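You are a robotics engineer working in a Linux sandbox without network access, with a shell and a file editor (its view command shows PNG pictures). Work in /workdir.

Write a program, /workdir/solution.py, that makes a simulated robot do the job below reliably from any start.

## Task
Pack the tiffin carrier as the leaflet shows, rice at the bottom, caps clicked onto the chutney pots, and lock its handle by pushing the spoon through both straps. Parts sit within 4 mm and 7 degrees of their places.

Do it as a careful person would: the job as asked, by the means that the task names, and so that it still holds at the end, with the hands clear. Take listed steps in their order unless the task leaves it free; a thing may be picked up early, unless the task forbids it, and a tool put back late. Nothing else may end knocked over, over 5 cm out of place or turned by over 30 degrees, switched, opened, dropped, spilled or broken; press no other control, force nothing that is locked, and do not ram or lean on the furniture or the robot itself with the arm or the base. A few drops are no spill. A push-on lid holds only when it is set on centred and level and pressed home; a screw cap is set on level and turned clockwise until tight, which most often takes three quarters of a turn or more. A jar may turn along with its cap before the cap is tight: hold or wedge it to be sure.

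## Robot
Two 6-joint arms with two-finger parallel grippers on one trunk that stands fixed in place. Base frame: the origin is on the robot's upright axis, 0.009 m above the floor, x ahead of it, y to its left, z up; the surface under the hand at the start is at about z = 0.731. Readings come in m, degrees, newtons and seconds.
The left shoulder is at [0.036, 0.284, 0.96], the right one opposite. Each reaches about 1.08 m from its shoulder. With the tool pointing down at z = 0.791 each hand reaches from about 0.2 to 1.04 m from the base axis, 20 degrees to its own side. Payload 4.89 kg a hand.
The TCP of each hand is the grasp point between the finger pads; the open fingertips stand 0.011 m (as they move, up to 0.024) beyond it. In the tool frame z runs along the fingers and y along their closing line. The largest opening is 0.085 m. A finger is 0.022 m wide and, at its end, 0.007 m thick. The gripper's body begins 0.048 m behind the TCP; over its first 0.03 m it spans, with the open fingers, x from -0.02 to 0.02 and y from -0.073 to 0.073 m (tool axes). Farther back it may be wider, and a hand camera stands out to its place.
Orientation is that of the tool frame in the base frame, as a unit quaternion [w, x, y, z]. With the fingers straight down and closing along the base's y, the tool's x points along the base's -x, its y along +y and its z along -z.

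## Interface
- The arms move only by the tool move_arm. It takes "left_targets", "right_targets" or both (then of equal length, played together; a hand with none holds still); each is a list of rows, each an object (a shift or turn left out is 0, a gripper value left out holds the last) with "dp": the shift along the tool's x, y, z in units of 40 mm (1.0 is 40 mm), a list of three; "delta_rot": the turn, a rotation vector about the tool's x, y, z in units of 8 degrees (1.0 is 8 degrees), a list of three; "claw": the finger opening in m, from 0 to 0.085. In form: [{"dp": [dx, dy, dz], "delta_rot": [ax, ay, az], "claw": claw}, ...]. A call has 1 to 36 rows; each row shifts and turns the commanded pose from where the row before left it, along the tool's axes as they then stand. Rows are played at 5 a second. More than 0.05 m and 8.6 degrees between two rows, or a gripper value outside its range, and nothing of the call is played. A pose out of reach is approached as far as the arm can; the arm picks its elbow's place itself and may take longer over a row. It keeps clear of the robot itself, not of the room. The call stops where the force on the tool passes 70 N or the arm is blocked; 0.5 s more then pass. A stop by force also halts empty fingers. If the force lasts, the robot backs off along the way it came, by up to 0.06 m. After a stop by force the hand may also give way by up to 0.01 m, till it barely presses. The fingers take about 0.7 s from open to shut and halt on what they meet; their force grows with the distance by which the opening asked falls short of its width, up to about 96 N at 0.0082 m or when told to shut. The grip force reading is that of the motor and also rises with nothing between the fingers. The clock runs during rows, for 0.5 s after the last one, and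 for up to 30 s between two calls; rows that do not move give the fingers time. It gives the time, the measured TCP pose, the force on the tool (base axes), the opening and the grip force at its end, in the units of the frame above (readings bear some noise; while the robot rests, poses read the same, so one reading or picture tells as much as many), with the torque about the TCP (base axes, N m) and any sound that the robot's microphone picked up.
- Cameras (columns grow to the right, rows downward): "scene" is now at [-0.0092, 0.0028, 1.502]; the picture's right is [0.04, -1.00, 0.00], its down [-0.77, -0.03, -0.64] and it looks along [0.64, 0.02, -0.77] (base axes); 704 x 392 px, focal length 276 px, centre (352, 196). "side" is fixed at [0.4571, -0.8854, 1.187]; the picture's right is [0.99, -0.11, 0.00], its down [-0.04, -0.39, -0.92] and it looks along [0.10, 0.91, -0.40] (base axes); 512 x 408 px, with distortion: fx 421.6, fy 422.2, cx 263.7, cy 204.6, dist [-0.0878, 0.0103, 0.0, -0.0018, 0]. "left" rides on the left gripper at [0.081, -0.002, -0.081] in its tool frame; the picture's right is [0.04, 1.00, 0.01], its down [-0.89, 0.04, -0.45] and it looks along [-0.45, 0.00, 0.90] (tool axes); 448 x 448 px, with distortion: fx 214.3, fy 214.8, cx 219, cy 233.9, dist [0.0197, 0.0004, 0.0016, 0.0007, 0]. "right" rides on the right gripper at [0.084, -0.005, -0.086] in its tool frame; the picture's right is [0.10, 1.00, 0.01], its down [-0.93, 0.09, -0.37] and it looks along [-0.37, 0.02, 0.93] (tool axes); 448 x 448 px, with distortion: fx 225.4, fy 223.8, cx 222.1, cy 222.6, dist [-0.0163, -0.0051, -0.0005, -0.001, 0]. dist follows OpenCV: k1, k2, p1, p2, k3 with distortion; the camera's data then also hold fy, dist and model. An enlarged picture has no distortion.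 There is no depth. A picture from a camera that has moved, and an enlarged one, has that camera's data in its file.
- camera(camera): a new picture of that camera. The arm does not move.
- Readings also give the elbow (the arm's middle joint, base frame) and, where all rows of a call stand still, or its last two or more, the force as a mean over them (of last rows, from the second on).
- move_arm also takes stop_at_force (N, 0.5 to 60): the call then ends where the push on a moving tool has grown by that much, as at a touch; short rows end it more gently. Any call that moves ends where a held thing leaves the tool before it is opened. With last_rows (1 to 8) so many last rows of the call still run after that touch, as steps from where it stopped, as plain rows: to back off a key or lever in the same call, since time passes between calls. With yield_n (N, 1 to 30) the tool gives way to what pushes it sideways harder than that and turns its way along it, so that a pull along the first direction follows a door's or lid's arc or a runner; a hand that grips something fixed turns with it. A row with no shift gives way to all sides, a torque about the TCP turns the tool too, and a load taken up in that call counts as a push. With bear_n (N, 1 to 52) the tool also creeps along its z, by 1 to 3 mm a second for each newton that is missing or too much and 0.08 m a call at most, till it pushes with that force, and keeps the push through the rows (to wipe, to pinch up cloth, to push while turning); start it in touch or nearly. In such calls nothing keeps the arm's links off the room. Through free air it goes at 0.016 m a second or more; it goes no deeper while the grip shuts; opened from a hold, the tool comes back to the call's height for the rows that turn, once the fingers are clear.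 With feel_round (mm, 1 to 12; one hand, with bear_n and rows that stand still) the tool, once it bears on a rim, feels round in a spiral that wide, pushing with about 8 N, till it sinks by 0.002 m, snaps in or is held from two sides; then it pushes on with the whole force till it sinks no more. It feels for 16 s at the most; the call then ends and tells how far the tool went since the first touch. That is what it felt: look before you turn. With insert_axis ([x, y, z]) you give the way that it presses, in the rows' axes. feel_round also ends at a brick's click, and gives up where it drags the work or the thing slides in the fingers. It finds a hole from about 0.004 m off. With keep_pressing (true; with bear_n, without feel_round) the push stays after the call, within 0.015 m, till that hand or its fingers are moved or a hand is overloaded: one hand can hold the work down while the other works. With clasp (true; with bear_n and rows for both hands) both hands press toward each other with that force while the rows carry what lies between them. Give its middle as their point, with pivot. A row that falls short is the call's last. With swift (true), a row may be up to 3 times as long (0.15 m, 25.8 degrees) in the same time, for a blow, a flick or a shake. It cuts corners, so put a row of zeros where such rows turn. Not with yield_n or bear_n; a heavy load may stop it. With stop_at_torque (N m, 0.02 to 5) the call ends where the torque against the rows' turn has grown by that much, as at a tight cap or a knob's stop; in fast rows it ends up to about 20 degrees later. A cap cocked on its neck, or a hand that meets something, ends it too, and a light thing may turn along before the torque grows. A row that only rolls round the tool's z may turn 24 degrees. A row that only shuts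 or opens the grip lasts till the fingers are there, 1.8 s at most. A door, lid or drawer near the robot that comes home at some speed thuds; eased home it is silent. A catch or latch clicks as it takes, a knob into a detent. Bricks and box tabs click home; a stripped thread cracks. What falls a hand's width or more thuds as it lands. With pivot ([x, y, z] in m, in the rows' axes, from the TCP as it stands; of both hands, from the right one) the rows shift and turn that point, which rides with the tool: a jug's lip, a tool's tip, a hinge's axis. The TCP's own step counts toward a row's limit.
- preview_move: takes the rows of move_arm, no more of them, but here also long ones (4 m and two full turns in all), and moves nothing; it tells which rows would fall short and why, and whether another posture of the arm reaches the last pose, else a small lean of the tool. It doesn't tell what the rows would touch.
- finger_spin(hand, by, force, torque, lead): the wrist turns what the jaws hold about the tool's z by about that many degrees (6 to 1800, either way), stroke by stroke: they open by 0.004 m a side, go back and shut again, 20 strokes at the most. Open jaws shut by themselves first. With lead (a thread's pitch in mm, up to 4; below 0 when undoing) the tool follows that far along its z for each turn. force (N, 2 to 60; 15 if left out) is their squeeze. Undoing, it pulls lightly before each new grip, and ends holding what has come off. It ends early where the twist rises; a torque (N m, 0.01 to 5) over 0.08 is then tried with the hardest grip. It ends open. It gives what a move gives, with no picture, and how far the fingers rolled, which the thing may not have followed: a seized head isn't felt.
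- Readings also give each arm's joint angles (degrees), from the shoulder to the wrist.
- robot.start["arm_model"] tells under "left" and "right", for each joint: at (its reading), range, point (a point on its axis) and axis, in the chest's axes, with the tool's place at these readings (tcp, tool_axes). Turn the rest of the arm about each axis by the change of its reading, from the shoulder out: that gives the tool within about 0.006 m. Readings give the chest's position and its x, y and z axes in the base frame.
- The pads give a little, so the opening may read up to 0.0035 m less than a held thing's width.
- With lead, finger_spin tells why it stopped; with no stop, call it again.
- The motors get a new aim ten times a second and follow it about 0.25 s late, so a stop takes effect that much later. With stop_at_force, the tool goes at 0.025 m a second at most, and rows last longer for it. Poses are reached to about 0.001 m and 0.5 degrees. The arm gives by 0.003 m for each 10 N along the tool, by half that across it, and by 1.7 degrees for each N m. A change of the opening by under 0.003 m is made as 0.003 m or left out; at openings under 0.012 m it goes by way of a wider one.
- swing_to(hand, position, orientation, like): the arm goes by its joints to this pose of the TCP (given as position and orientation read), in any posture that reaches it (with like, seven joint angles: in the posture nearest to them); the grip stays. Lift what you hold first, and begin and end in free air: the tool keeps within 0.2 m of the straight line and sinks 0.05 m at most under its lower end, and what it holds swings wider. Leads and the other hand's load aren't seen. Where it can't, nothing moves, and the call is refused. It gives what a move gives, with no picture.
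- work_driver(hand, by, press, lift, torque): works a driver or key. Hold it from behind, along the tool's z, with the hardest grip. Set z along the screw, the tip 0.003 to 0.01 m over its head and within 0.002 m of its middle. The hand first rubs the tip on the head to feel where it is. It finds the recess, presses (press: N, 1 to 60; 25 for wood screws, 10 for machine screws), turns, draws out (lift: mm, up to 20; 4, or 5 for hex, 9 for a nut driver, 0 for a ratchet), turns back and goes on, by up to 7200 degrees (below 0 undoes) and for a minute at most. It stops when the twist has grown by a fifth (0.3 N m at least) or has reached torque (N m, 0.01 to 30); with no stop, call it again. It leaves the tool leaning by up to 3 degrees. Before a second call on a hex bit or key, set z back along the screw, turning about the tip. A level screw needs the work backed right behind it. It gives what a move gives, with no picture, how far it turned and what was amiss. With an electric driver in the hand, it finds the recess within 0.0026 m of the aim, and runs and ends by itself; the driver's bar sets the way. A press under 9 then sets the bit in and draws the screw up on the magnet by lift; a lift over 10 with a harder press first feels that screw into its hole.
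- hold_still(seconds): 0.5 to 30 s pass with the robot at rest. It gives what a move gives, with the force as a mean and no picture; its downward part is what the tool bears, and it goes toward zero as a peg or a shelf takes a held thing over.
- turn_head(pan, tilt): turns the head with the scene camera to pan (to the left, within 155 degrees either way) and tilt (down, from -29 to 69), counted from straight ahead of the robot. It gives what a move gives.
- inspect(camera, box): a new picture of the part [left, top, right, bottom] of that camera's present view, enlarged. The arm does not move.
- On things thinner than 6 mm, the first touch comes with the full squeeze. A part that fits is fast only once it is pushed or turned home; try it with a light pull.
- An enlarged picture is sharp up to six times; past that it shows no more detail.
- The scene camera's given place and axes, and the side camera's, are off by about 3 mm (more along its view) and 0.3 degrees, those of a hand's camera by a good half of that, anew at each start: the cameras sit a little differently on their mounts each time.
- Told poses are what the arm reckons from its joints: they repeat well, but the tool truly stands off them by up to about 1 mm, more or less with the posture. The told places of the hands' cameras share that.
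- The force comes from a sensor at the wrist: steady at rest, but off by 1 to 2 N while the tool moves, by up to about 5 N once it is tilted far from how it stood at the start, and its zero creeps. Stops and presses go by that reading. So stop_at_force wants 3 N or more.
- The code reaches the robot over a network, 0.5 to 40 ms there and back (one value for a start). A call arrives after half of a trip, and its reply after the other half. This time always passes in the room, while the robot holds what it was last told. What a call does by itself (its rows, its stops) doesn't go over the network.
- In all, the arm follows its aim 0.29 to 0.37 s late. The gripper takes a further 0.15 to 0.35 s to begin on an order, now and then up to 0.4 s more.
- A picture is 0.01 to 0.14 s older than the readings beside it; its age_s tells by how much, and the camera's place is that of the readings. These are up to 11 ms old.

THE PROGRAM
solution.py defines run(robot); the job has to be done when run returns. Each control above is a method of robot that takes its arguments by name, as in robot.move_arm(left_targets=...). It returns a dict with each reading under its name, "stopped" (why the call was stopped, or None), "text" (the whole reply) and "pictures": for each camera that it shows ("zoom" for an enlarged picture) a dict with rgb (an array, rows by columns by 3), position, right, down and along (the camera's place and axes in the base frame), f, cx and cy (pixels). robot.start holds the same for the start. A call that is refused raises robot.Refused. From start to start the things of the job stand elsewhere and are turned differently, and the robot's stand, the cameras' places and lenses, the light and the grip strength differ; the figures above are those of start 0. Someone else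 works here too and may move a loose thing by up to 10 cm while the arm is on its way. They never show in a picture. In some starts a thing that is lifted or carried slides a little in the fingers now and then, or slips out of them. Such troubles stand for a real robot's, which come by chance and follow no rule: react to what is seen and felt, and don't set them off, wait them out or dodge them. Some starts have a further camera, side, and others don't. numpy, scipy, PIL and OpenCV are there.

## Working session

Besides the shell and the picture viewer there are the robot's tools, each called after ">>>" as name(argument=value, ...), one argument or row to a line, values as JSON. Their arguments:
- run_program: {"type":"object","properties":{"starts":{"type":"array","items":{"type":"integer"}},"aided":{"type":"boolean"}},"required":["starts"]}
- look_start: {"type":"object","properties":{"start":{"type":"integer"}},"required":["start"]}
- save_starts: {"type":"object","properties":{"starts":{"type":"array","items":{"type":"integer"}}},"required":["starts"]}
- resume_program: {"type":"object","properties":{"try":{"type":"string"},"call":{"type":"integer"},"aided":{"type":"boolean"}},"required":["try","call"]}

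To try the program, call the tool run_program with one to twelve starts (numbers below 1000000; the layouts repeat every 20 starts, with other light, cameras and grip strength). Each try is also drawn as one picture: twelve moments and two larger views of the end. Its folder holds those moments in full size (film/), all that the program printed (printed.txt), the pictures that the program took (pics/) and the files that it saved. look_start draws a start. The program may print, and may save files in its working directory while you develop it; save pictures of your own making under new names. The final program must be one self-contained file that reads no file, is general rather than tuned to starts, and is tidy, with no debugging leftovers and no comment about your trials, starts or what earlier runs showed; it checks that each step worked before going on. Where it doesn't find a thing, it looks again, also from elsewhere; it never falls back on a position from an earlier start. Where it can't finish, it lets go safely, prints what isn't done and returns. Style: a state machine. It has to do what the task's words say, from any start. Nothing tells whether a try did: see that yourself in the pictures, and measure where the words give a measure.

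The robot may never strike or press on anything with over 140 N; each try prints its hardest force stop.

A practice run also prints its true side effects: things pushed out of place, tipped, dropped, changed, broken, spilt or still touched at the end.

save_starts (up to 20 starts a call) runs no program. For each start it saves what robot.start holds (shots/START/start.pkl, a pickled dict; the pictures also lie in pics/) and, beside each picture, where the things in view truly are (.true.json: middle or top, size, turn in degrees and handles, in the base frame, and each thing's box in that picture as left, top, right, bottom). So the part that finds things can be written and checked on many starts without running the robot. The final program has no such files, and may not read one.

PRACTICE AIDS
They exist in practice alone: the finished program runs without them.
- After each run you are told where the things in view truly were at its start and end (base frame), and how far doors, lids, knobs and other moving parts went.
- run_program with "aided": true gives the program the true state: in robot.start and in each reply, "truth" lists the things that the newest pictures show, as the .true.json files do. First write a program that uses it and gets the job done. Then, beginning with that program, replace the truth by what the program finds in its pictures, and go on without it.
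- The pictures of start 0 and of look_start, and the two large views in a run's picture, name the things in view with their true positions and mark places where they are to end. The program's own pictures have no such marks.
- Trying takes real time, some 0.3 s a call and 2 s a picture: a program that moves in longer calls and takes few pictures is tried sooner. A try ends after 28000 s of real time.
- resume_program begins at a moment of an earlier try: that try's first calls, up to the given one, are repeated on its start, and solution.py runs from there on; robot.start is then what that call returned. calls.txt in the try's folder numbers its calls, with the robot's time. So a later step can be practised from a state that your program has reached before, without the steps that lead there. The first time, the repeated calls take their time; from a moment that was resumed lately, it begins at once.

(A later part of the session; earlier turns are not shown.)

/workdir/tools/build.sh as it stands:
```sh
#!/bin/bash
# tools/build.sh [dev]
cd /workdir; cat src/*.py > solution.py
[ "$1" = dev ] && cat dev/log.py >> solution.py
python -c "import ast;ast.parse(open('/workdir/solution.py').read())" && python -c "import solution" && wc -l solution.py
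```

```bash
cd /workdir && cat src/e_sight.py; cat dev/log.py; cat tools/resume.sh tools/ed.py
```

```text
# --------------------------------------------------------------------------------------- finding and measuring

@dataclass
class Fit:
    """A part's pose and size, and the share of its visible outline that lies on edges in the pictures."""
    pose: Pose
    scale: float
    quality: float
    correction: Pose


# How far from the outline edges are sought, in each round of a fit.
REACHES, WIDE_REACHES = (3, 2, 1, 0.6), (4, 3, 2, 1, 1, 0.6)


def best_of(fits):
    return max(fits, key=attrgetter("quality"), default=None)


def nearest_edges(view, outline, tint, reach):
    """For each outline point: the direction across the edge, the way to the best edge, and that edge's strength."""
    across = unit(np.cross(outline.tangents, view.pose.p - outline.points))
    step = view.pixel_size(outline.points.mean(axis=0))
    count = max(2, int(reach / step) + 1)
    offsets = np.arange(-count - 2, count + 3)
    line = outline.points[:, None] + across[:, None] * (offsets * step)[:, None]
    profile = sum(view.sample(view.tones, line + outline.tangents[:, None] * step * k) for k in (-1.5, 0, 1.5)) / 3
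    fall = (profile[:, :-2] - profile[:, 2:]) / 2
    sense = outline.sense[:, None]
    strength = np.where(sense, sense * (fall @ tint), np.sqrt((fall ** 2).mean(axis=2)))
    before, here, after = strength[:, :-2], strength[:, 1:-1], strength[:, 2:]
    merit = np.where((here >= before) & (here > after), here, 0) * np.exp(-0.5 * (offsets[2:-2] / count) ** 2)
    best = np.arange(len(merit)), merit.argmax(axis=1)
    fraction = 0.5 * (after - before)[best] / np.maximum((2 * here - before - after)[best], 1e-6)
    return across, (offsets[2:-2][best[1]] + np.clip(fraction, -0.5, 0.5)) * step, here[best] * (merit[best] > 0)


def fit(kind, views, guess, scale, slack, reaches=REACHES, pivot=None):
    """Lays a part's outline onto the edges in the views.

    The slack says how far each unknown may be off: shift and turn in the pivot's axes, then, where given, the
    scale, and shift and turn of the camera on its mount.
    """
    pivot = pivot or guess
    slack = np.r_[slack, np.zeros(13 - len(slack))]
    found, gone = Fit(guess, scale, 0.0, Pose()), np.zeros(13)
    for reach in reaches:
        middle = (found.pose @ guess.inverse() @ pivot).p
        slopes, errors, strengths = [], [], []
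        for view in views:
            whole = kind.seen(found.pose, found.scale, view.pose.p)
            outline = whole[view.shows(whole.points)]
            if len(outline.points) < 8:
                continue
            across, error, strength = nearest_edges(view, outline, kind.tint, reach)
            levers, rays = outline.points - middle, outline.points - view.pose.p
            slopes.append(np.c_[across @ pivot.axes, np.radians(np.cross(levers, across)) @ pivot.axes,
                                np.sum((outline.points - found.pose.p) * across, axis=1),
                                -across @ view.pose.axes, -np.radians(np.cross(rays, across)) @ view.pose.axes])
            errors.append(error)
            strengths.append(strength)
        if not slopes:
            return Fit(guess, scale, 0.0, Pose())
        slopes, errors = np.vstack(slopes) * slack, np.concatenate(errors)
        trust = np.clip(np.concatenate(strengths) / 4 - 0.25, 0, 1)
        change = np.zeros(13)
        for spread in np.geomspace(reach, max(reach / 4, 0.2), 8):
            weighted = slopes.T * 2 * trust / (1 + ((errors - slopes @ change) / spread) ** 2) ** 2
            change = np.linalg.solve(weighted @ slopes + np.eye(13), weighted @ errors - gone)
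        gone += change
        borne = np.exp(-2 * (errors - slopes @ change) ** 2) * (trust > 0.1)
        quality = borne.sum() / max(len(borne), 0.4 * len(whole.points))
        change *= slack
        about = Pose(middle, pivot.axes)
        pose = about @ turn(*change[3:6]).moved(change[:3]) @ about.inverse() @ found.pose
        nudge = turn(*change[10:]).moved(change[7:10])
        for view in views:
            view.pose = view.pose @ nudge
        found = Fit(pose, found.scale * (1 + change[6]), quality, found.correction @ nudge)
    return found


def spot(kind, view, around, extent, scale, yaws=(0,), cell=1.5, most=1):
    """Slides a part's outline over the level plane round a pose; gives the best (score, pose) pairs."""
    margin = int(1.3 * kind.radius * scale / cell) + 3
    xs, ys = (cell * np.arange(-int(half / cell) - margin, int(half / cell) + margin + 1) for half in extent)
    middle = around.p + UP * kind.level * scale
    plane = (middle + lattice(xs, ys, 0)).reshape(len(xs), len(ys), 3)
    blur = 0.4 * cell / view.pixel_size(middle)
    plan = view.sample(cv2.GaussianBlur(view.tones @ np.float32(kind.tint), (0, 0), blur), plane)
    rise = np.tensordot((1, 1j), np.gradient(cv2.GaussianBlur(plan, (0, 0), 0.7)), 1)
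    rise *= view.shows(plane) / np.hypot(np.abs(rise), 4)
    scores = []
    for yaw in yaws:
        outline = kind.seen(around @ turn(z=yaw), scale, view.pose.p)
        outline = outline[outline.sense == outline.sense.max()]
        power = 1 if outline.sense[0] else 2    # squaring a direction drops its sign
        rays = outline.points - view.pose.p
        inward = unit(np.cross(outline.tangents, rays)[:, :2])
        cells = (view.pose.p + rays * (middle - view.pose.p)[2] / rays[:, 2:] - middle)[:, :2] / cell
        cells = np.rint(cells - outline.sense[0] * inward / 2).astype(int) + margin
        stencil = np.zeros((2 * margin + 1,) * 2, complex)
        np.add.at(stencil, tuple(np.clip(cells, 0, 2 * margin).T), (inward @ (1, 1j)) ** power / len(rays))
        scores.append(sum(cv2.matchTemplate(np.float32(half(rise ** power)), np.float32(half(stencil)), cv2.TM_CCORR)
                          for half in (np.real, np.imag)))
    best, turned = np.max(scores, axis=0), np.argmax(scores, axis=0)
    peaks = np.argwhere(best == cv2.dilate(best, np.ones((int(20 / cell) | 1,) * 2)))
    peaks = peaks[np.argsort(-best[tuple(peaks.T)])[:most]]
    return [(float(best[i, j]), around.moved((xs[i + margin], ys[j + margin], 0)) @ turn(z=yaws[turned[i, j]]))
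            for i, j in peaks]


def support(kind, views, scale, pose):
    """How well a part's outline at a pose is borne out by the views, from 0 to 1."""
    borne = [np.zeros(1)]
    for view in views:
        outline = kind.seen(pose, scale, view.pose.p)
        _, error, strength = nearest_edges(view, outline, kind.tint, 1.2)
        borne.append((np.clip(strength / 6, 0, 1) * np.exp(-error ** 2))[view.shows(outline.points)])
    return np.concatenate(borne).mean()


def triangulate(kind, views, guess, scale, extent, height_known=False):
    """Spots a part near a guess in each view and puts it where the lines of sight meet."""
    guess, lift = guess.levelled(), UP * kind.level * scale
    yaws = range(-6, 7) if len(kind.yaws) > 1 else (0,)
    weights = np.diag([1e-3, 1e-3, 1e3 if height_known else 1e-3])
    total = weights @ (guess.p + lift)
    for view in views:
        _, pose = spot(kind.plain, view, guess, (extent, extent), scale, yaws, 1.0)[0]
        ray = unit(pose.p + lift - view.pose.p)
        weights += np.eye(3) - np.outer(ray, ray)
        total += view.pose.p - ray * (ray @ view.pose.p)
    return Pose(np.linalg.solve(weights, total) - lift, pose.axes)


def measure(kind, views, guess, scale, extent=25, twist=90, seated=False):
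    """The pose of a part near a guess.

    It counts as level, and if it should be seated as at the height guessed, unless the views clearly say otherwise.
    """
    fits, spin = [], 3 * bool(kind.period)
    for height_known in (True, False) if seated else (False,):
        pose = triangulate(kind, views, guess, scale, extent, height_known)
        if kind in TINS:
            turned = (pose @ turn(z=yaw) for yaw in span(-twist, twist, 1.5))
            pose = max(turned, key=partial(support, kind, views, scale))
        fits.append(fit(kind, views, pose, scale, (5, 5, 0.2 if height_known else 5, 0, 0, spin)))
    best = fits[-1] if fits[-1].quality > fits[0].quality + 0.1 else fits[0]
    if kind in (FRAME, LADDU):
        return best
    middle = shift(z=kind.level * scale)
    starts = [pose @ middle @ turn(*lean) for lean in (circle(20, 0, 4) if kind.small else [(0, 0)])]
    tilted = best_of(fit(kind, views, start @ middle.inverse(), scale, (5, 5, 5, 15, 15, spin), WIDE_REACHES, start)
                     for start in starts)
    return tilted if tilted.quality > best_of(fits).quality + (0.13 if kind.small or seated else 0.06) else best


def measure_held(kind, views, tool, held, scale):
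    """The pose of a part in the fingers, where it may have slid or turned between the pads."""
    pads = shift(z=18)
    if kind in TINS:
        slid = [held @ turn(z=yaw) for yaw in (3, -3, 6, -6, 9, -9)]
    else:
        slides = [shift(x=5), shift(x=-5), shift(z=5)] + [turn(y=6), turn(y=-6)] * (kind not in (IDLI, LADDU))
        slid = [pads @ slide @ pads.inverse() @ held for slide in slides]
    fits = []
    for start in (tool @ pose for pose in [held] + slid):
        if kind.small:  # one view tells little about its distance
            axes, slack = views[0].pose.axes, (1.5, 1.5, 0.25, 1.5 * (kind in (POT, CAP)))
        else:
            axes, slack = start.axes, (1, 1, 1, 1.5, 1.5, 2 * bool(kind.period))
        fits.append(fit(kind.on_any_ground, views, start, scale, slack, WIDE_REACHES, Pose(tool @ pads.p, axes)))
    return best_of(fits) if best_of(fits).quality > fits[0].quality + 0.03 else fits[0]


@dataclass
class Look:
    """A part's face in a picture: its colour, how much brighter it is than its surroundings, and how broken up."""
    warmth: float
    green: float
    contrast: float
    roughness: float


def look_of(kind, view, pose, scale):
    rings = np.array([circle(kind.radius * share, kind.level, 48) for share in (0.2, 0.4, 0.5, 0.6, 1.25)])
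    tones = view.sample(view.tones, pose @ (scale * rings))
    light = tones[:4].mean(axis=2)
    red, green, blue = np.moveaxis(tones[:4], 2, 0) / light
    return Look(np.median(red - blue), np.percentile(green - np.maximum(red, blue), 75),
                light.mean() / np.median(tones[4]), 10 * np.abs(np.diff(light[2:], 2)).mean() / light.mean())


# How many parts there are of each kind, the least score of their outline, and their look. The larger come first.
SIGNS = {
    LEAFLET: (1, 0.60, lambda look: True),
    FRAME: (1, 0.70, lambda look: look.roughness < 0.3),
    LID: (1, 0.72, lambda look: look.roughness < 0.17),
    RICE_TIN: (1, 0.45, lambda look: look.warmth > 0.22 and look.roughness > 0.3),
    GREEN_TIN: (1, 0.45, lambda look: look.green > 0.075),
    QUARTERED_TIN: (1, 0.45, lambda look: look.warmth <= 0.22 and look.green <= 0.075 and look.roughness >= 0.17),
    SPOON: (1, 0.75, lambda look: True),
    HANDLE: (1, 0.65, lambda look: True),
    CAP: (2, 0.35, lambda look: look.warmth < -0.15),
    POT: (2, 0.50, lambda look: look.warmth > 0.15 and look.green < -0.07),
    LADDU: (2, 0.60, lambda look: look.warmth > 0.3),
    IDLI: (4, 0.33, lambda look: abs(look.warmth) <= 0.15 and look.contrast > 1.3 and look.roughness < 0.25),
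}


def recognise(kind, view, around, extent, scale):
    """A fit for all that looks like a part of a kind, on the level plane round a point."""
    count, least, suits = SIGNS[kind]
    cell = 4 if kind is LEAFLET else 2.5 if len(kind.yaws) > 1 else 1.5
    for score, pose in spot(kind.plain, view, Pose(around), extent, scale, kind.yaws, cell, 4 * count):
        if score > least and suits(look_of(kind, view, pose, scale)):
            found = fit(kind.plain, [view], pose, scale, (4, 4, 0, 0, 0, 3 * bool(kind.plain.period), 0.03))
            found.quality = (score + found.quality) / 2
            if found.quality > least:
                yield found


# ---- development wrapper (never part of the final file)
import pickle, time, traceback, sys
LOG, FITS, TRACE = [], [], []
np.set_printoptions(precision=1, suppress=True, linewidth=200)
TRUTH = {}
NAMES = {"rice tin": "rice", "quartered tin": "quartered", "green tin": "green", "pot": "chutney", "straps": "frame", "tin": " tin"}


def say(*a):
    TRACE.append("%4d " % (len(LOG) - 1) + " ".join(str(x) for x in a))


def slim(reply):
    out = dict(reply)
    out["pictures"] = {k: dict(p, rgb=cv2.imencode(".jpg", p["rgb"][..., ::-1], [1, 97, cv2.IMWRITE_JPEG_SAMPLING_FACTOR, cv2.IMWRITE_JPEG_SAMPLING_FACTOR_444])[1]) for k, p in reply.get("pictures", {}).items()}
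    return out


class Tap:
    def __init__(self, robot):
        self._robot, self.start, self.Refused = robot, robot.start, robot.Refused
        LOG.append(("start", {}, slim(robot.start)))

    def __getattr__(self, name):
        def call(**kw):
            try:
                reply = getattr(self._robot, name)(**kw)
            except self.Refused as e:
                LOG.append((name, kw, {"refused": str(e)})); say("REFUSED", e)
                raise
            LOG.append((name, kw, slim(reply)))
            if reply.get("pictures"): TRUTH["now"] = reply.get("truth") or []
            if name == "move_arm":
                h = "left" if "left_targets" in kw else "right"; rows = kw[h + "_targets"]
                extra = [l[:110] for l in reply["text"].split("\n") if "heard" in l or "reach" in l]
                if reply["stopped"] or extra or "dp" not in rows[0] or "stop_at_force" in kw and len(rows) < 36:
                    say("   ", h[0], {k: v for k, v in kw.items() if "targets" not in k} or "", "claw %.1f" % (1000 * rows[0]["claw"]) if "claw" in rows[0] else "", 1000 * np.array(reply[h + "_position"]), "F", reply[h + "_force"], "w %.1f g %.1f" % (1000 * reply[h + "_gripper_width"], reply[h + "_grip_force"]),
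                        ("TOUCH" if "as much as was asked" in reply["stopped"] else reply["stopped"][:200]) if reply["stopped"] else "", extra or "")
            return reply
        return call


def versus(kind, pose, scale):
    ts = [t for t in TRUTH.get("now", []) if NAMES.get(kind.name, kind.name) in t["name"] and t["size"][0] < .26]
    if not ts: return ""
    t = min(ts, key=lambda t: np.linalg.norm(1000 * np.array(t["centre"]) - pose @ (0, 0, 500 * t["size"][2])))
    d = pose @ (0, 0, 500 * t["size"][2]) - 1000 * np.array(t["centre"])
    return "| err %s yaw %s tilt* %s" % (d, "%.1f" % wrap(pose.yaw - t["yaw"], 180) if kind.period else "-", t["tilt"])


_vi = View.__init__
def _view_init(self, picture, correction, tool=None, opening=None):
    _vi(self, picture, correction, tool, opening)
    self.info = (len(LOG) - 1, (correction.p, correction.axes), tool and (tool.p, tool.axes), opening)
View.__init__ = _view_init


def _spy(f):
    def g(kind, views, guess, scale, *a, **k):
        r = f(kind, views, guess, scale, *a, **k)
        who = sys._getframe(1).f_code.co_name
        if hasattr(Packer, who):
            FITS.append(dict(who=who, kind=kind.name, views=[v.info for v in views], guess=(guess.p, guess.axes), pose=(r.pose.p, r.pose.axes), scale=r.scale, quality=r.quality, truth=TRUTH.get("now")))
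            say("  #%d" % (len(FITS) - 1), who, kind.name, "q %.2f" % r.quality, r.pose.p, "d", r.pose.p - guess.p, "yaw %.1f tilt %.1f" % (r.pose.yaw, r.pose.tilt), "s %.4f" % r.scale if r.scale != scale else "", versus(kind, r.pose, scale))
        return r
    return g
fit, measure = _spy(fit), _spy(measure)
_mh = measure_held
def measure_held(kind, views, tool, held, scale):
    def measure_load(): return _spy(lambda *a: _mh(kind, views, tool, held, scale))(kind, views, tool @ held, scale)
    return measure_load()


import io, base64, zlib
SNAPS = {}
def freeze(packer, name):
    class P(pickle.Pickler):
        def persistent_id(self, o):
            if isinstance(o, Kind): return ("kind", o.name)
            if isinstance(o, Tap): return ("robot", 0)
            if isinstance(o, type) and globals().get(o.__name__) is o: return ("class", o.__name__)
            if isinstance(o, np.ndarray) and o.ndim == 3 and o.dtype == np.uint8: return ("rgb", o.shape)
    b = io.BytesIO(); P(b, 1 + 1).dump((packer, name)); return zlib.compress(b.getvalue())
def thaw(blob, robot):
    class U(pickle.Unpickler):
        def persistent_load(self, i):
            return {"kind": lambda: next(k for k in globals().values() if isinstance(k, Kind) and k.name == i[1]), "robot": lambda: robot, "class": lambda: globals()[i[1]], "rgb": lambda: np.zeros(i[1], np.uint8)}[i[0]]()
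    return U(io.BytesIO(zlib.decompress(blob))).load()
RESUME = None


def _state(name):
    f = getattr(Packer, name)
    def g(self):
        t = time.process_time()
        if name in ("choose", "take", "aim", "place", "check", "press", "recover"): SNAPS[len(LOG) - 1] = freeze(self, name)
        if name != "choose": say(name.upper(), self.step and self.step.name, self.arm.name if name in ("take", "look") else "")
        try:
            return f(self)
        except Trouble as e:
            say("!! TROUBLE", e); raise
        finally:
            if name in ("plan", "aim") and self.visit:
                g_ = self.visit.goal
                say("    cost %.2f" % self.visit.cost, g_.p, "yaw %.0f pitch %.1f roll %.1f" % ((g_ @ turn(y=180)).yaw, np.degrees(np.arcsin(g_.axes[2, 0])), np.degrees(np.arcsin(g_.axes[2, 1]))), "way", self.visit.way, "cpu %.1f" % (time.process_time() - t))
            if name in ("survey", "search") and self.bench: say("    parts", len(self.bench.loose()))
    setattr(Packer, name, g)
for _s in State: _state(_s.name.lower())

_run = run


def run(robot):
    t0 = time.time()
    try:
        if RESUME:
            packer, name = thaw(base64.b64decode(RESUME), Tap(robot))
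            packer.run(State[name.upper()])
        else:
            _run(Tap(robot))
    except Exception:
        say(traceback.format_exc()); print(traceback.format_exc()[-600:])
    finally:
        pickle.dump((LOG, FITS, SNAPS), open("log.pkl", "wb"))
        open("trace.txt", "w").write("\n".join(TRACE) + "\n")
        print("real %.0f s, cpu %.0f s, calls %d" % (time.time() - t0, time.process_time(), len(LOG)))
#!/bin/bash
# tools/resume.sh RUN CALL [extra.py] : dev build that goes on from that snapshot
cd /workdir; tools/build.sh dev; python -c "
import pickle,base64
S=pickle.load(open('runs/$1/log.pkl','rb'))[2]
open('solution.py','a').write('\nRESUME=%r\n'%base64.b64encode(S[$2]))"
[ -n "$3" ] && cat $3 >> solution.py; true
def sub(f,*pairs):
    import glob
    f=glob.glob('/workdir/src/'+f+'*')[0] if '/' not in f else f
    s=open(f).read()
    for a,b in zip(pairs[::2],pairs[1::2]):
        assert s.count(a)==1,(s.count(a),a)
        s=s.replace(a,b)
    open(f,'w').write(s)
def block(f,start,end,new):
    import glob
    f=glob.glob('/workdir/src/'+f+'*')[0] if '/' not in f else f
    s=open(f).read(); assert s.count(start)==1,(s.count(start),start)
    i=s.index(start); j=s.index(end,i+1) if end else len(s)
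    open(f,'w').write(s[:i]+new+s[j:])
```

```bash
cd /workdir; cat tools/d.py tools/f.py tools/t.py; ls runs | tail -12
```

```text
import sys,pickle,glob,fnmatch,json,types
import numpy as np,cv2
np.set_printoptions(precision=2,suppress=True,linewidth=200)
for _f in sorted(glob.glob('/workdir/src/*.py')): exec(compile(open(_f).read(),_f,'exec'))
def data(run):
    return pickle.load(open(run+'/data.pkl','rb'))
def mkview(e,corr=Pose()):
    return View(e['pic'],corr,e['tool'] and Pose(*e['tool']),e['opening'])
def sheet(ims,cols,out='/workdir/tmp/a.png',k=1):
    if k!=1: ims=[cv2.resize(i,None,fx=k,fy=k,interpolation=cv2.INTER_AREA) for i in ims]
    rows=[ims[i:i+cols] for i in range(0,len(ims),cols)]
    W=max(sum(i.shape[1] for i in r) for r in rows); Hh=sum(max(i.shape[0] for i in r) for r in rows)
    M=np.zeros((Hh,W,3),np.uint8); y=0
    for r in rows:
        x=0
        for i in r: M[y:y+i.shape[0],x:x+i.shape[1]]=i if i.ndim==3 else i[...,None]; x+=i.shape[1]
        y+=max(i.shape[0] for i in r)
    cv2.imwrite(out,M[...,::-1])
def label(im,t):
    im=np.ascontiguousarray(im).copy(); cv2.putText(im,str(t),(3,16),0,0.55,(255,255,0),1); return im
def kind_of(name):
    for k,K in (('rice','RICE_TIN'),('quartered','QUARTERED_TIN'),('green','GREEN_TIN'),('frame','FRAME'),('idli','IDLI'),('chutney','POT'),('cap','CAP'),('laddu','LADDU'),('lid','LID'),('handle','HANDLE'),('spoon','SPOON')):
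        if k in name: return globals()[K]
def tpose(t): return turn(z=t.get('yaw',0)).moved(1000*np.array(t['centre'])-(0,0,500*t['size'][2]))
def draw(v,kind,pose,scale,k=1,col=(0,255,0),im=None):
    im=cv2.resize(v.rgb,None,fx=k,fy=k,interpolation=cv2.INTER_CUBIC) if im is None else im
    o=kind.seen(pose,scale,v.pose.p); vis=v.shows(o.points)
    for u,s in zip((v.pixels(o.points)+.5)*k-.5,vis):
        if abs(u).max()<5000: cv2.circle(im,(int(round(u[0])),int(round(u[1]))),1,col if s else (255,0,0),-1)
    return im
RUNS=sorted(glob.glob('/workdir/runs/01[67]_*'),key=lambda r:r[-1])
def things_of(D):
    out={}
    for e in D:
        for t in e['truth'] or []:
            if t['size'][0]<.25: out[t['name'],tuple(np.round(t['centre'],2))]=t
    return list(out.values())
CAL=pickle.load(open('/workdir/tmp/cal.pkl','rb'))
def cview(r,e): return mkview(e,Pose(*CAL[r[-1],e['cam']][:2]) if e['cam']!='scene' else Pose())
CAL0=pickle.load(open('/workdir/tmp/cal0.pkl','rb'))
def old(run):
    return {e['tag']:e for e in pickle.load(open('/workdir/runs/%s_start0/log.pkl'%run,'rb'))}
def oview(e):
    c=CAL0.get(e['cam'],np.zeros(6)); corr=turn(*np.degrees(c[3:6])).moved(1000*c[:3])
    return View(e['pic'],corr,otool(e) if e['cam']==e['hand'] else None,min(85,1000*e['w']))
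def otool(e): return Pose(1000*e['p'],e['R'])

def runlog(r):
    r=glob.glob('/workdir/runs/'+r+'*')[0]
    return pickle.load(open(r+'/log.pkl','rb'))
def lview(LOG,info):
    i,corr,tool,opening=info
    p=dict(LOG[i][2]['pictures']['zoom']); p['rgb']=cv2.imdecode(p['rgb'],1)[...,::-1].copy()
    return View(p,Pose(*corr),tool and Pose(*tool),opening)
KINDS={k.name:k for k in list(globals().values()) if isinstance(k,Kind)}
def fviews(L,n):
    f=L[1][n]; return KINDS[f['kind']],[lview(L[0],i) for i in f['views']],Pose(*f['guess']),Pose(*f['pose']),f['scale']
def truth_near(F,kind,p):
    ts=[t for t in F['truth'] or [] if kind_of(t['name']) is kind and t['size'][0]<.26]
    return min(ts,key=lambda t:np.linalg.norm(1000*np.array(t['centre'])-p.p),default=None)
def supportfn(kind,v,pose,s,reach=1.2):
    o=kind.seen(pose,s,v.pose.p); o=o[v.shows(o.points)]
    a,e,st=nearest_edges(v,o,kind.tint,reach); ok=st>2
    n=a@pose.axes; n*=np.sign(np.sum(n*(pose.inverse()@o.points-UP*kind.level*s),1))[:,None]
    return np.degrees(np.arcsin(n[ok,2])),(e*np.sum(n*(a@pose.axes),1))[ok]/s
def binned(x,y,edges):
    x,y=np.concatenate(x),np.concatenate(y)
    return ' '.join('%d:%.2f'%((a+b)/2,np.median(y[(x>=a)&(x<b)])) for a,b in zip(edges,edges[1:]) if ((x>=a)&(x<b)).sum()>8)
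# python tools/f.py RUN n n n ...   overlay of fits -> tmp/a.png
import sys; sys.path.insert(0,'/workdir/tools')
from d import *
L=runlog(sys.argv[1]); ims=[]; k=1; cols=3
for a in sys.argv[2:]:
    if a[0]=='k': k=float(a[1:]); continue
    if a[0]=='c': cols=int(a[1:]); continue
    if '_' in a: L=runlog(a); continue
    if a[0]=='p':
        p=list(L[0][int(a[1:])][2]['pictures'].values())[0]; ims.append(label(cv2.resize(cv2.imdecode(p['rgb'],1)[...,::-1],None,fx=k,fy=k,interpolation=cv2.INTER_CUBIC),a)); continue
    kind,vs,g,p,s=fviews(L,int(a))
    for v in vs: ims.append(label(draw(v,kind,p,s,k),'#%s %s q%.2f'%(a,L[1][int(a)]['who'],L[1][int(a)]['quality'])))
sheet(ims,cols)
# python tools/t.py RUN [a b] : compact trace;  without range: troubles with context
import sys,glob,re
for r in sorted(glob.glob('/workdir/runs/'+sys.argv[1]+('*' if '_' not in sys.argv[1] else ''))):
    T=[re.sub(r' +',' ',l).replace("{'stop_at_force': 4}",'feel').replace('[ ','[').replace(' ]',']').replace(' yaw - ',' ').strip()[:230] for l in open(r+'/trace.txt')]
    print('==',r[14:])
    if len(sys.argv)>3:
        for l in T:
            if not l.split()[0].isdigit() or int(sys.argv[2])<=int(l.split()[0])<=int(sys.argv[3]): print(l)
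    else:
        n=int(sys.argv[2]) if len(sys.argv)>2 else 2
        keep=set()
        for i,l in enumerate(T):
            if 'TROUBLE' in l or 'Traceback' in l or 'REFUSED' in l:
                keep|=set(range(i-n,i+1)); keep.add(max(j for j in range(i) if re.match(r'\d+ [A-Z]{3}',T[j])))
        for i in sorted(keep): print(T[i])
017_start6
017_start7
017_start9
018_start0
018_start1
019_start0
019_start1
020_start0
021_start2
021_start3
021_start4
021_start9
```

```bash
cd /workdir && python tools/t.py 021_start4 547 640 | cut -c1-230
```

```text
== 021_start4
547 #135 check handle q 0.61 [698.1 3.8 908.] d [0.6 0.9 0.1] yaw 83.1 tilt 0.0 | err [0.1 0.8 0.5] yaw -0.9 tilt* 0
547 LOOK spoon right
551 #136 look spoon q 0.91 [506.3 26.4 765.6] d [-0.1 -0.2 0.1] yaw -90.9 tilt 0.0 | err [0.3 0.4 1.6] yaw 0.1 tilt* 0
551 PLAN spoon
551 cost 0.31 [504.8 -62.3 783.] yaw -91 pitch 30.0 roll 0.0 way [0. 0. 45.] cpu 0.1
551 TAKE spoon right
554 #137 take spoon q 0.95 [506.2 26. 765.7] d [-0.1 -0.4 0.2] yaw -90.9 tilt 0.0 | err [0.2 -0. 1.7] yaw 0.1 tilt* 0
556 r feel [505. -62.9 783.] F [0.3, -0.5, 0.3] w 39.1 g 0.1
557 r claw 30.8 [505. -62.8 783.] F [0.6, -0.6, 0.4] w 31.3 g 0.1
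558 r claw 0.5 [505.1 -62.9 783.2] F [0.4, -0.6, 0.9] w 28.6 g 44.9
559 r {'stop_at_force': 5} [504.8 -63. 827.4] F [0.2, 0.0, -0.4] w 28.6 g 44.4
560 #138 measure_load spoon q 0.92 [505.8 26.3 808.2] d [-0.3 0.6 -1.8] yaw -90.6 tilt 1.1 | err [0.8 0.3 0.2] yaw -0.6 tilt* 0
561 AIM spoon
565 #139 remeasure handle q 0.54 [697.9 3.8 908.] d [-0.2 -1. 0.] yaw 83.6 tilt 0.0 | err [-0.1 0.8 0.5] yaw -0.4 tilt* 0
566 #140 measure_load spoon q 0.89 [640.1 29.3 1015.3] d [0.2 -0. -1.5] yaw -96.7 tilt 0.9 | err [1.1 0.4 -0.7] yaw -0.7 tilt* 1
566 cost 0.16 [685.6 -103. 930.5] yaw -97 pitch 31.9 roll 0.0 way [-18.5 -163.9 0.] cpu 0.2
566 PLACE spoon
570 r feel [668.1 -257.8 930.3] F [0.1, -0.8, -0.2] w 28.6 g 45.0 TOUCH
571 r feel [668. -255.8 931.] F [0.7, -0.1, -0.5] w 28.6 g 44.9 TOUCH
572 r feel [668. -255.8 930.9] F [0.4, -1.2, -0.4] w 28.6 g 44.7 TOUCH
574 #141 measure_load spoon q 0.94 [678. -169.2 912.9] d [-0.2 -0.1 -1.4] yaw -96.3 tilt 0.8 | err [0. -0.2 -2.1] yaw -0.3 tilt* 2
574 !! TROUBLE it has slid in the fingers
574 RECOVER spoon
576 AIM spoon
580 #142 remeasure handle q 0.60 [698.2 6.3 908.] d [0.3 0. -0.] yaw 82.9 tilt 0.0 | err [1.2 0.3 0.5] yaw -0.1 tilt* 0
581 #143 measure_load spoon q 0.89 [640. 29.4 1014.5] d [0. -0.1 0.1] yaw -96.4 tilt 0.2 | err [0. 0.4 -1.5] yaw -0.4 tilt* 2
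581 cost 0.17 [685. -100.4 930.6] yaw -97 pitch 32.7 roll 0.1 way [-20.3 -163.7 0.] cpu 0.2
581 PLACE spoon
585 r feel [666.7 -255.7 930.1] F [-0.3, -1.2, -0.8] w 28.6 g 45.1 TOUCH
586 r feel [666.6 -255.6 930.1] F [0.2, -1.3, -0.8] w 28.6 g 44.8 TOUCH
588 #144 measure_load spoon q 0.95 [675.6 -168.8 914.5] d [-0.1 0.2 -0.7] yaw -96.8 tilt 0.2 | err [0.6 0.2 -2.5] yaw 0.2 tilt* 3
589 r feel [666. -255.7 932.6] F [0.4, -1.3, -0.5] w 28.6 g 45.2 TOUCH
590 r feel [665.9 -255.6 932.5] F [0.1, -0.9, -0.6] w 28.6 g 45.0 TOUCH
592 #145 measure_load spoon q 0.96 [674.5 -168.6 912.4] d [-0. -0.2 0.2] yaw -96.8 tilt 0.1 | err [0.5 0.4 -1.6] yaw 0.2 tilt* 3
593 r feel [663.9 -255.4 929.9] F [0.5, -0.6, -0.1] w 28.6 g 44.9 TOUCH
594 r feel [663.8 -255.4 929.8] F [0.4, -1.3, 0.0] w 28.6 g 44.4 TOUCH
596 #146 measure_load spoon q 0.95 [676.6 -168.5 912.] d [0.3 0.1 0.1] yaw -96.9 tilt 0.1 | err [0.6 0.5 -2.] yaw 0.1 tilt* 3
597 r feel [665.8 -255.6 929.7] F [0.3, -0.7, -1.0] w 28.6 g 44.9 TOUCH
598 r feel [665.7 -255.6 929.6] F [0.6, -0.9, -0.9] w 28.6 g 44.6 TOUCH
600 #147 measure_load spoon q 0.95 [677.9 -168.9 912.4] d [0. 0.1 -0.3] yaw -96.9 tilt 0.1 | err [0.9 0.1 -2.6] yaw 0.1 tilt* 3
601 r feel [667.9 -255.7 930.5] F [0.1, -1.3, -0.7] w 28.6 g 44.8 TOUCH
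602 r feel [667.8 -255.6 930.5] F [0.1, -1.5, -0.4] w 28.6 g 45.2 TOUCH
604 #148 measure_load spoon q 0.96 [676.1 -168.7 915.2] d [-0.2 0.1 -0.1] yaw -96.8 tilt 0.2 | err [0.1 0.3 -1.8] yaw 0.2 tilt* 3
605 r feel [665.1 -255.3 933.1] F [0.1, -0.8, -0.2] w 28.6 g 45.2 TOUCH
606 r feel [665.1 -255.3 933.2] F [0.2, -1.2, -0.8] w 28.6 g 44.9 TOUCH
608 #149 measure_load spoon q 0.95 [674.8 -168.7 913.6] d [-0.1 -0.3 -0.1] yaw -96.8 tilt 0.3 | err [0.8 0.3 -2.4] yaw 0.2 tilt* 3
609 r feel [664.2 -255.4 932.1] F [0.3, -0.5, -0.1] w 28.6 g 44.6 TOUCH
610 r feel [664.2 -255.4 932.1] F [0.3, -1.4, -0.4] w 28.6 g 44.7 TOUCH
612 #150 measure_load spoon q 0.95 [674. -168.3 912.7] d [0.2 0. 0.1] yaw -96.8 tilt 0.8 | err [1. -0.3 -2.3] yaw 0.2 tilt* 3
613 r feel [664.2 -255.2 930.9] F [-0.4, -1.1, 0.1] w 28.6 g 45.0 TOUCH
614 r feel [664.2 -255.2 930.9] F [-0.3, -1.6, 0.2] w 28.6 g 44.6 TOUCH
616 #151 measure_load spoon q 0.93 [674. -167.6 909.8] d [-0. 1. -0.7] yaw -96.8 tilt 3.0 | err [1. 1.4 -3.2] yaw 0.2 tilt* 3
616 !! TROUBLE it has slid in the fingers
616 RECOVER spoon
618 AIM spoon
618 !! TROUBLE the hand can't get it to its place
618 RECOVER spoon
618 AIM spoon
619 #152 measure_load spoon q 0.61 [678.2 -154.6 1016.4] d [3.5 18.3 1.5] yaw -97.0 tilt 10.8 | err [4.2 19.4 -1.7] yaw 0.0 tilt* 2
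619 cost 0.14 [670.8 -263.8 773.7] yaw -36 pitch 29.5 roll -0.2 way [0. 0. 45.] cpu 0.1
619 PLACE spoon
623 r feel [671.6 -264.2 779.2] F [0.6, -0.3, 2.2] w 28.6 g 44.8 TOUCH
624 r feel [671.6 -264.3 779.2] F [0.7, -0.5, 2.0] w 28.6 g 44.3 TOUCH
626 #153 measure_load spoon q 0.00 [-145.6 425.2 722.1] d [-728.3 622.2 -44.2] yaw -36.3 tilt 36.9 | err [-743.2 634.5 -45.5] yaw -0.3 tilt* 3
627 r feel [670.6 -263.1 778.9] F [1.0, -0.1, 2.1] w 28.6 g 44.8 TOUCH
628 r feel [670.6 -263.1 778.9] F [0.7, -0.2, 2.7] w 28.6 g 44.8 TOUCH
630 #154 measure_load spoon q 0.00 [-146.2 424.7 722.5] d [-728.4 622.3 -43.5] yaw -36.3 tilt 36.9 | err [-742.8 635. -45.1] yaw -0.3 tilt* 3
631 r feel [669.7 -263.8 779.1] F [1.0, 0.0, 2.3] w 28.6 g 45.2 TOUCH
632 r feel [669.7 -263.8 779.1] F [0.8, 0.2, 2.5] w 28.6 g 45.3 TOUCH
634 #155 measure_load spoon q 0.00 [-145.9 422.8 723.3] d [-728.9 621.6 -42.4] yaw -36.3 tilt 37.0 | err [-743.6 634. -43.3] yaw -0.3 tilt* 3
635 r feel [670.9 -264.8 779.1] F [0.9, -0.3, 2.0] w 28.6 g 45.0 TOUCH
636 r feel [670.9 -264.8 779.1] F [0.7, -0.6, 2.5] w 28.6 g 44.9 TOUCH
638 #156 measure_load spoon q 0.00 [-143.2 425.4 721.4] d [-727.5 623. -44.3] yaw -36.4 tilt 36.9 | err [-741.9 635.6 -45.2] yaw -0.4 tilt* 3
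639 r feel [672. -264. 778.9] F [-0.1, -0.6, 2.6] w 28.6 g 45.3 TOUCH
640 r feel [672. -264. 778.9] F [0.2, -0.3, 2.7] w 28.6 g 44.4 TOUCH
```

```bash
cd /workdir && python tools/t.py 021_start9 2 | cut -c1-260 | head -20; python tools/t.py 021_start2 3 | cut -c1-220 | head -24; python tools/t.py 021_start3 4 | cut -c1-220 | head -24;  python tools/t.py 021_start4 6 | cut -c1-220 | head -40; ls shots
```

```text
== 021_start9
16 CALIBRATE rice tin
49 #1 calibrate tin q 0.83 [609.2 -233.7 750.2] d [-0.6 -1.1 0.4] yaw 0.0 tilt 0.0 s 1.0680 | err [-0.8 0.3 -0.8] tilt* 0
52 r [810.8 -30.1 980.5] F [0.3, -0.9, 0.2] w 85.3 g 0.0 ['right hand out of reach, approached as far as the arm can: row 10 (row 10: joint 3 at its end (1 is at the sho']
52 !! TROUBLE the right arm did not get where it was sent
65 CALIBRATE rice tin
99 #3 calibrate tin q 0.85 [609.1 -233.7 750.2] d [-0.4 -0. 0.1] yaw 0.0 tilt 0.0 s 1.0673 | err [-0.9 0.3 -0.8] tilt* 0
102 r [811.5 -27.5 981.5] F [0.6, -0.5, -0.1] w 85.3 g 0.1 ['right hand out of reach, approached as far as the arm can: row 9 (row 9: joint 3 at its end (1 is at the shoul']
102 !! TROUBLE the right arm did not get where it was sent
115 CALIBRATE rice tin
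149 #5 calibrate tin q 0.84 [609.2 -233.7 750.2] d [-0.5 0.2 0.6] yaw 0.0 tilt 0.0 s 1.0677 | err [-0.8 0.3 -0.8] tilt* 0
152 r [810.9 -27.5 980.2] F [0.2, -0.3, 0.4] w 85.3 g 0.1 ['right hand out of reach, approached as far as the arm can: row 9 (row 9: joint 3 at its end (1 is at the shoul']
152 !! TROUBLE the right arm did not get where it was sent
165 CALIBRATE rice tin
199 #7 calibrate tin q 0.84 [609.1 -233.9 750.3] d [-0.6 -0. 0.3] yaw 0.0 tilt 0.0 s 1.0672 | err [-0.9 0.1 -0.7] tilt* 0
202 r [811.8 -27.3 981.3] F [0.4, -0.2, 0.2] w 85.3 g 0.1 ['right hand out of reach, approached as far as the arm can: row 9 (row 9: joint 3 at its end (1 is at the shoul']
202 !! TROUBLE the right arm did not get where it was sent
215 CALIBRATE rice tin
249 #9 calibrate tin q 0.84 [609.2 -233.7 750.4] d [-0.1 0.2 -0.6] yaw 0.0 tilt 0.0 s 1.0681 | err [-0.8 0.3 -0.6] tilt* 0
252 r [811.9 -27.7 980.4] F [0.4, -0.1, 0.5] w 85.3 g 0.1 ['right hand out of reach, approached as far as the arm can: row 9 (row 9: joint 3 at its end (1 is at the shoul']
== 021_start2
150 CHECK idli 1
154 #26 remeasure quartered tin q 0.65 [632.1 -30.7 792.1] d [-0.7 0.4 0.2] yaw 86.4 tilt 0.0 | err [0.1 0.3 0.1] yaw 0.4 tilt* 0
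154 #27 remeasure straps q 0.96 [631.3 -30.8 745.9] d [-0.7 -0.1 -0.1] yaw 86.6 tilt 0.0
154 #28 check idli q 0.51 [655.5 -55.8 788.7] d [-0.5 2.1 -7.8] yaw -48.6 tilt 0.0 | err [-1.5 0.2 -6.8] tilt* 0
154 !! TROUBLE it doesn't sit right
224 LOOK idli 4 left
228 #49 look idli q 0.87 [526.7 356.7 741.9] d [0. -0. 0.4] yaw -2.5 tilt 27.1 | err [0.2 0.4 1.2] tilt* 29
228 PLAN idli 4
228 !! TROUBLE no hand can get at it
228 LOOK idli 4 left
232 #50 look idli q 0.87 [526.6 356.5 742.1] d [-0.1 -0.1 0.2] yaw -9.9 tilt 27.4 | err [0. 0.3 1.4] tilt* 29
232 PLAN idli 4
232 !! TROUBLE no hand can get at it
232 LOOK idli 4 left
236 #51 look idli q 0.84 [526.6 356.6 741.6] d [0.1 0. -0.5] yaw -16.8 tilt 27.1 | err [0.1 0.3 1.] tilt* 29
236 PLAN idli 4
236 !! TROUBLE no hand can get at it
236 LOOK idli 4 left
240 #52 look idli q 0.88 [526.9 356.6 742.3] d [0.2 -0. 0.7] yaw -22.8 tilt 27.5 | err [0.3 0.4 1.6] tilt* 29
240 PLAN idli 4
240 !! TROUBLE no hand can get at it
240 LOOK idli 4 left
244 #53 look idli q 0.87 [526.8 356.5 742.] d [-0. -0. -0.4] yaw -28.5 tilt 27.3 | err [0.3 0.3 1.3] tilt* 29
== 021_start3
216 #46 check idli q 0.76 [614.9 53.6 801.] d [-0.9 0.6 0.] yaw 141.0 tilt 0.0 | err [0.9 -0.4 0.] tilt* 0
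216 LOOK idli 4 left
220 #47 look idli q 0.97 [585.2 417.8 744.4] d [5.3 -0.8 -6.5] yaw -4.7 tilt 22.8 | err [0.2 -0.1 0.5] tilt* 24
220 PLAN idli 4
220 !! TROUBLE no hand can get at it
220 RECOVER idli 4
220 LOOK idli 4 left
224 #48 look idli q 0.91 [585.5 418. 744.1] d [0.4 0.2 -0.3] yaw -3.4 tilt 22.1 | err [0.4 -0.1 0.3] tilt* 24
224 PLAN idli 4
224 !! TROUBLE no hand can get at it
224 RECOVER idli 4
224 LOOK idli 4 left
228 #49 look idli q 0.89 [585.4 418. 743.8] d [-0.1 0. -0.2] yaw -2.2 tilt 21.7 | err [0.3 -0.1 0.] tilt* 24
228 PLAN idli 4
228 !! TROUBLE no hand can get at it
228 RECOVER idli 4
228 LOOK idli 4 left
232 #50 look idli q 0.86 [585.4 417.9 743.9] d [0. -0.1 0.1] yaw -0.9 tilt 22.1 | err [0.2 -0.2 0.1] tilt* 24
232 PLAN idli 4
232 !! TROUBLE no hand can get at it
232 RECOVER idli 4
232 LOOK idli 4 left
236 #51 look idli q 0.95 [585.5 418. 743.6] d [0. 0.1 -0.3] yaw -2.9 tilt 22.1 | err [0.5 0. -0.2] tilt* 24
== 021_start4
191 TAKE idli 3 left
194 #41 take idli q 0.91 [821.1 310.7 754.3] d [-0. -0. 0.6] yaw 0.0 tilt 0.0 | err [0.1 0.7 1.3] tilt* 0
196 l feel [818. 308.6 779.8] F [0.0, 1.0, 0.7] w 57.5 g 0.1
197 l claw 48.6 [818. 308.6 779.8] F [0.1, 0.8, 0.7] w 48.3 g 0.0
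198 l claw 44.9 [818. 308.8 780.5] F [-0.3, 1.0, 3.3] w 43.5 g 31.5
199 l {'stop_at_force': 5} [818. 308.6 783.9] F [0.1, 0.8, -0.5] w 45.9 g 1.4 stopped in row 2 (left hand): the held thing left the tool; the commanded pose is now the measured one
199 !! TROUBLE the left arm was stopped on its way
566 cost 0.16 [685.6 -103. 930.5] yaw -97 pitch 31.9 roll 0.0 way [-18.5 -163.9 0.] cpu 0.2
566 PLACE spoon
570 r feel [668.1 -257.8 930.3] F [0.1, -0.8, -0.2] w 28.6 g 45.0 TOUCH
571 r feel [668. -255.8 931.] F [0.7, -0.1, -0.5] w 28.6 g 44.9 TOUCH
572 r feel [668. -255.8 930.9] F [0.4, -1.2, -0.4] w 28.6 g 44.7 TOUCH
574 #141 measure_load spoon q 0.94 [678. -169.2 912.9] d [-0.2 -0.1 -1.4] yaw -96.3 tilt 0.8 | err [0. -0.2 -2.1] yaw -0.3 tilt* 2
574 !! TROUBLE it has slid in the fingers
581 PLACE spoon
609 r feel [664.2 -255.4 932.1] F [0.3, -0.5, -0.1] w 28.6 g 44.6 TOUCH
610 r feel [664.2 -255.4 932.1] F [0.3, -1.4, -0.4] w 28.6 g 44.7 TOUCH
612 #150 measure_load spoon q 0.95 [674. -168.3 912.7] d [0.2 0. 0.1] yaw -96.8 tilt 0.8 | err [1. -0.3 -2.3] yaw 0.2 tilt* 3
613 r feel [664.2 -255.2 930.9] F [-0.4, -1.1, 0.1] w 28.6 g 45.0 TOUCH
614 r feel [664.2 -255.2 930.9] F [-0.3, -1.6, 0.2] w 28.6 g 44.6 TOUCH
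616 #151 measure_load spoon q 0.93 [674. -167.6 909.8] d [-0. 1. -0.7] yaw -96.8 tilt 3.0 | err [1. 1.4 -3.2] yaw 0.2 tilt* 3
616 !! TROUBLE it has slid in the fingers
616 RECOVER spoon
618 AIM spoon
618 !! TROUBLE the hand can't get it to its place
619 PLACE spoon
667 r feel [674. -263.8 779.1] F [0.7, -0.5, 1.6] w 28.6 g 44.6 TOUCH
668 r feel [674. -263.8 779.1] F [1.0, -0.2, 1.7] w 28.6 g 44.4 TOUCH
670 #164 measure_load spoon q 0.00 [-143.4 427.5 722.7] d [-727.2 623.3 -43.1] yaw -36.4 tilt 37.0 | err [-742. 635.8 -43.9] yaw -0.4 tilt* 2
671 r feel [671.6 -262.4 779.2] F [0.7, -0.5, 2.1] w 28.6 g 44.7 TOUCH
672 r feel [671.6 -262.4 779.2] F [0.4, -0.3, 2.2] w 28.6 g 44.2 TOUCH
674 #165 measure_load spoon q 0.00 [-145.3 424.2 722.9] d [-728.3 622.2 -43.2] yaw -36.3 tilt 36.9 | err [-742.9 634.5 -43.7] yaw -0.3 tilt* 2
674 !! TROUBLE it doesn't go into its place
677 PLACE spoon
725 r feel [672.9 -263.3 779.1] F [1.6, -0.1, 1.9] w 28.6 g 44.7 TOUCH
726 r feel [672.9 -263.4 779.1] F [1.6, 0.0, 1.6] w 28.6 g 44.9 TOUCH
728 #178 measure_load spoon q 0.00 [-145. 423.3 723.3] d [-730.1 619.4 -42.3] yaw -36.2 tilt 37.0 | err [-744.7 631.5 -42.3] yaw -0.2 tilt* 2
729 r feel [673. -262.3 779.2] F [0.8, -0.2, 2.4] w 28.6 g 44.6 TOUCH
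730 r feel [673. -262.3 779.2] F [0.9, -0.3, 2.4] w 28.6 g 44.3 TOUCH
0
1
2
3
4
5
6
7
8
9
```

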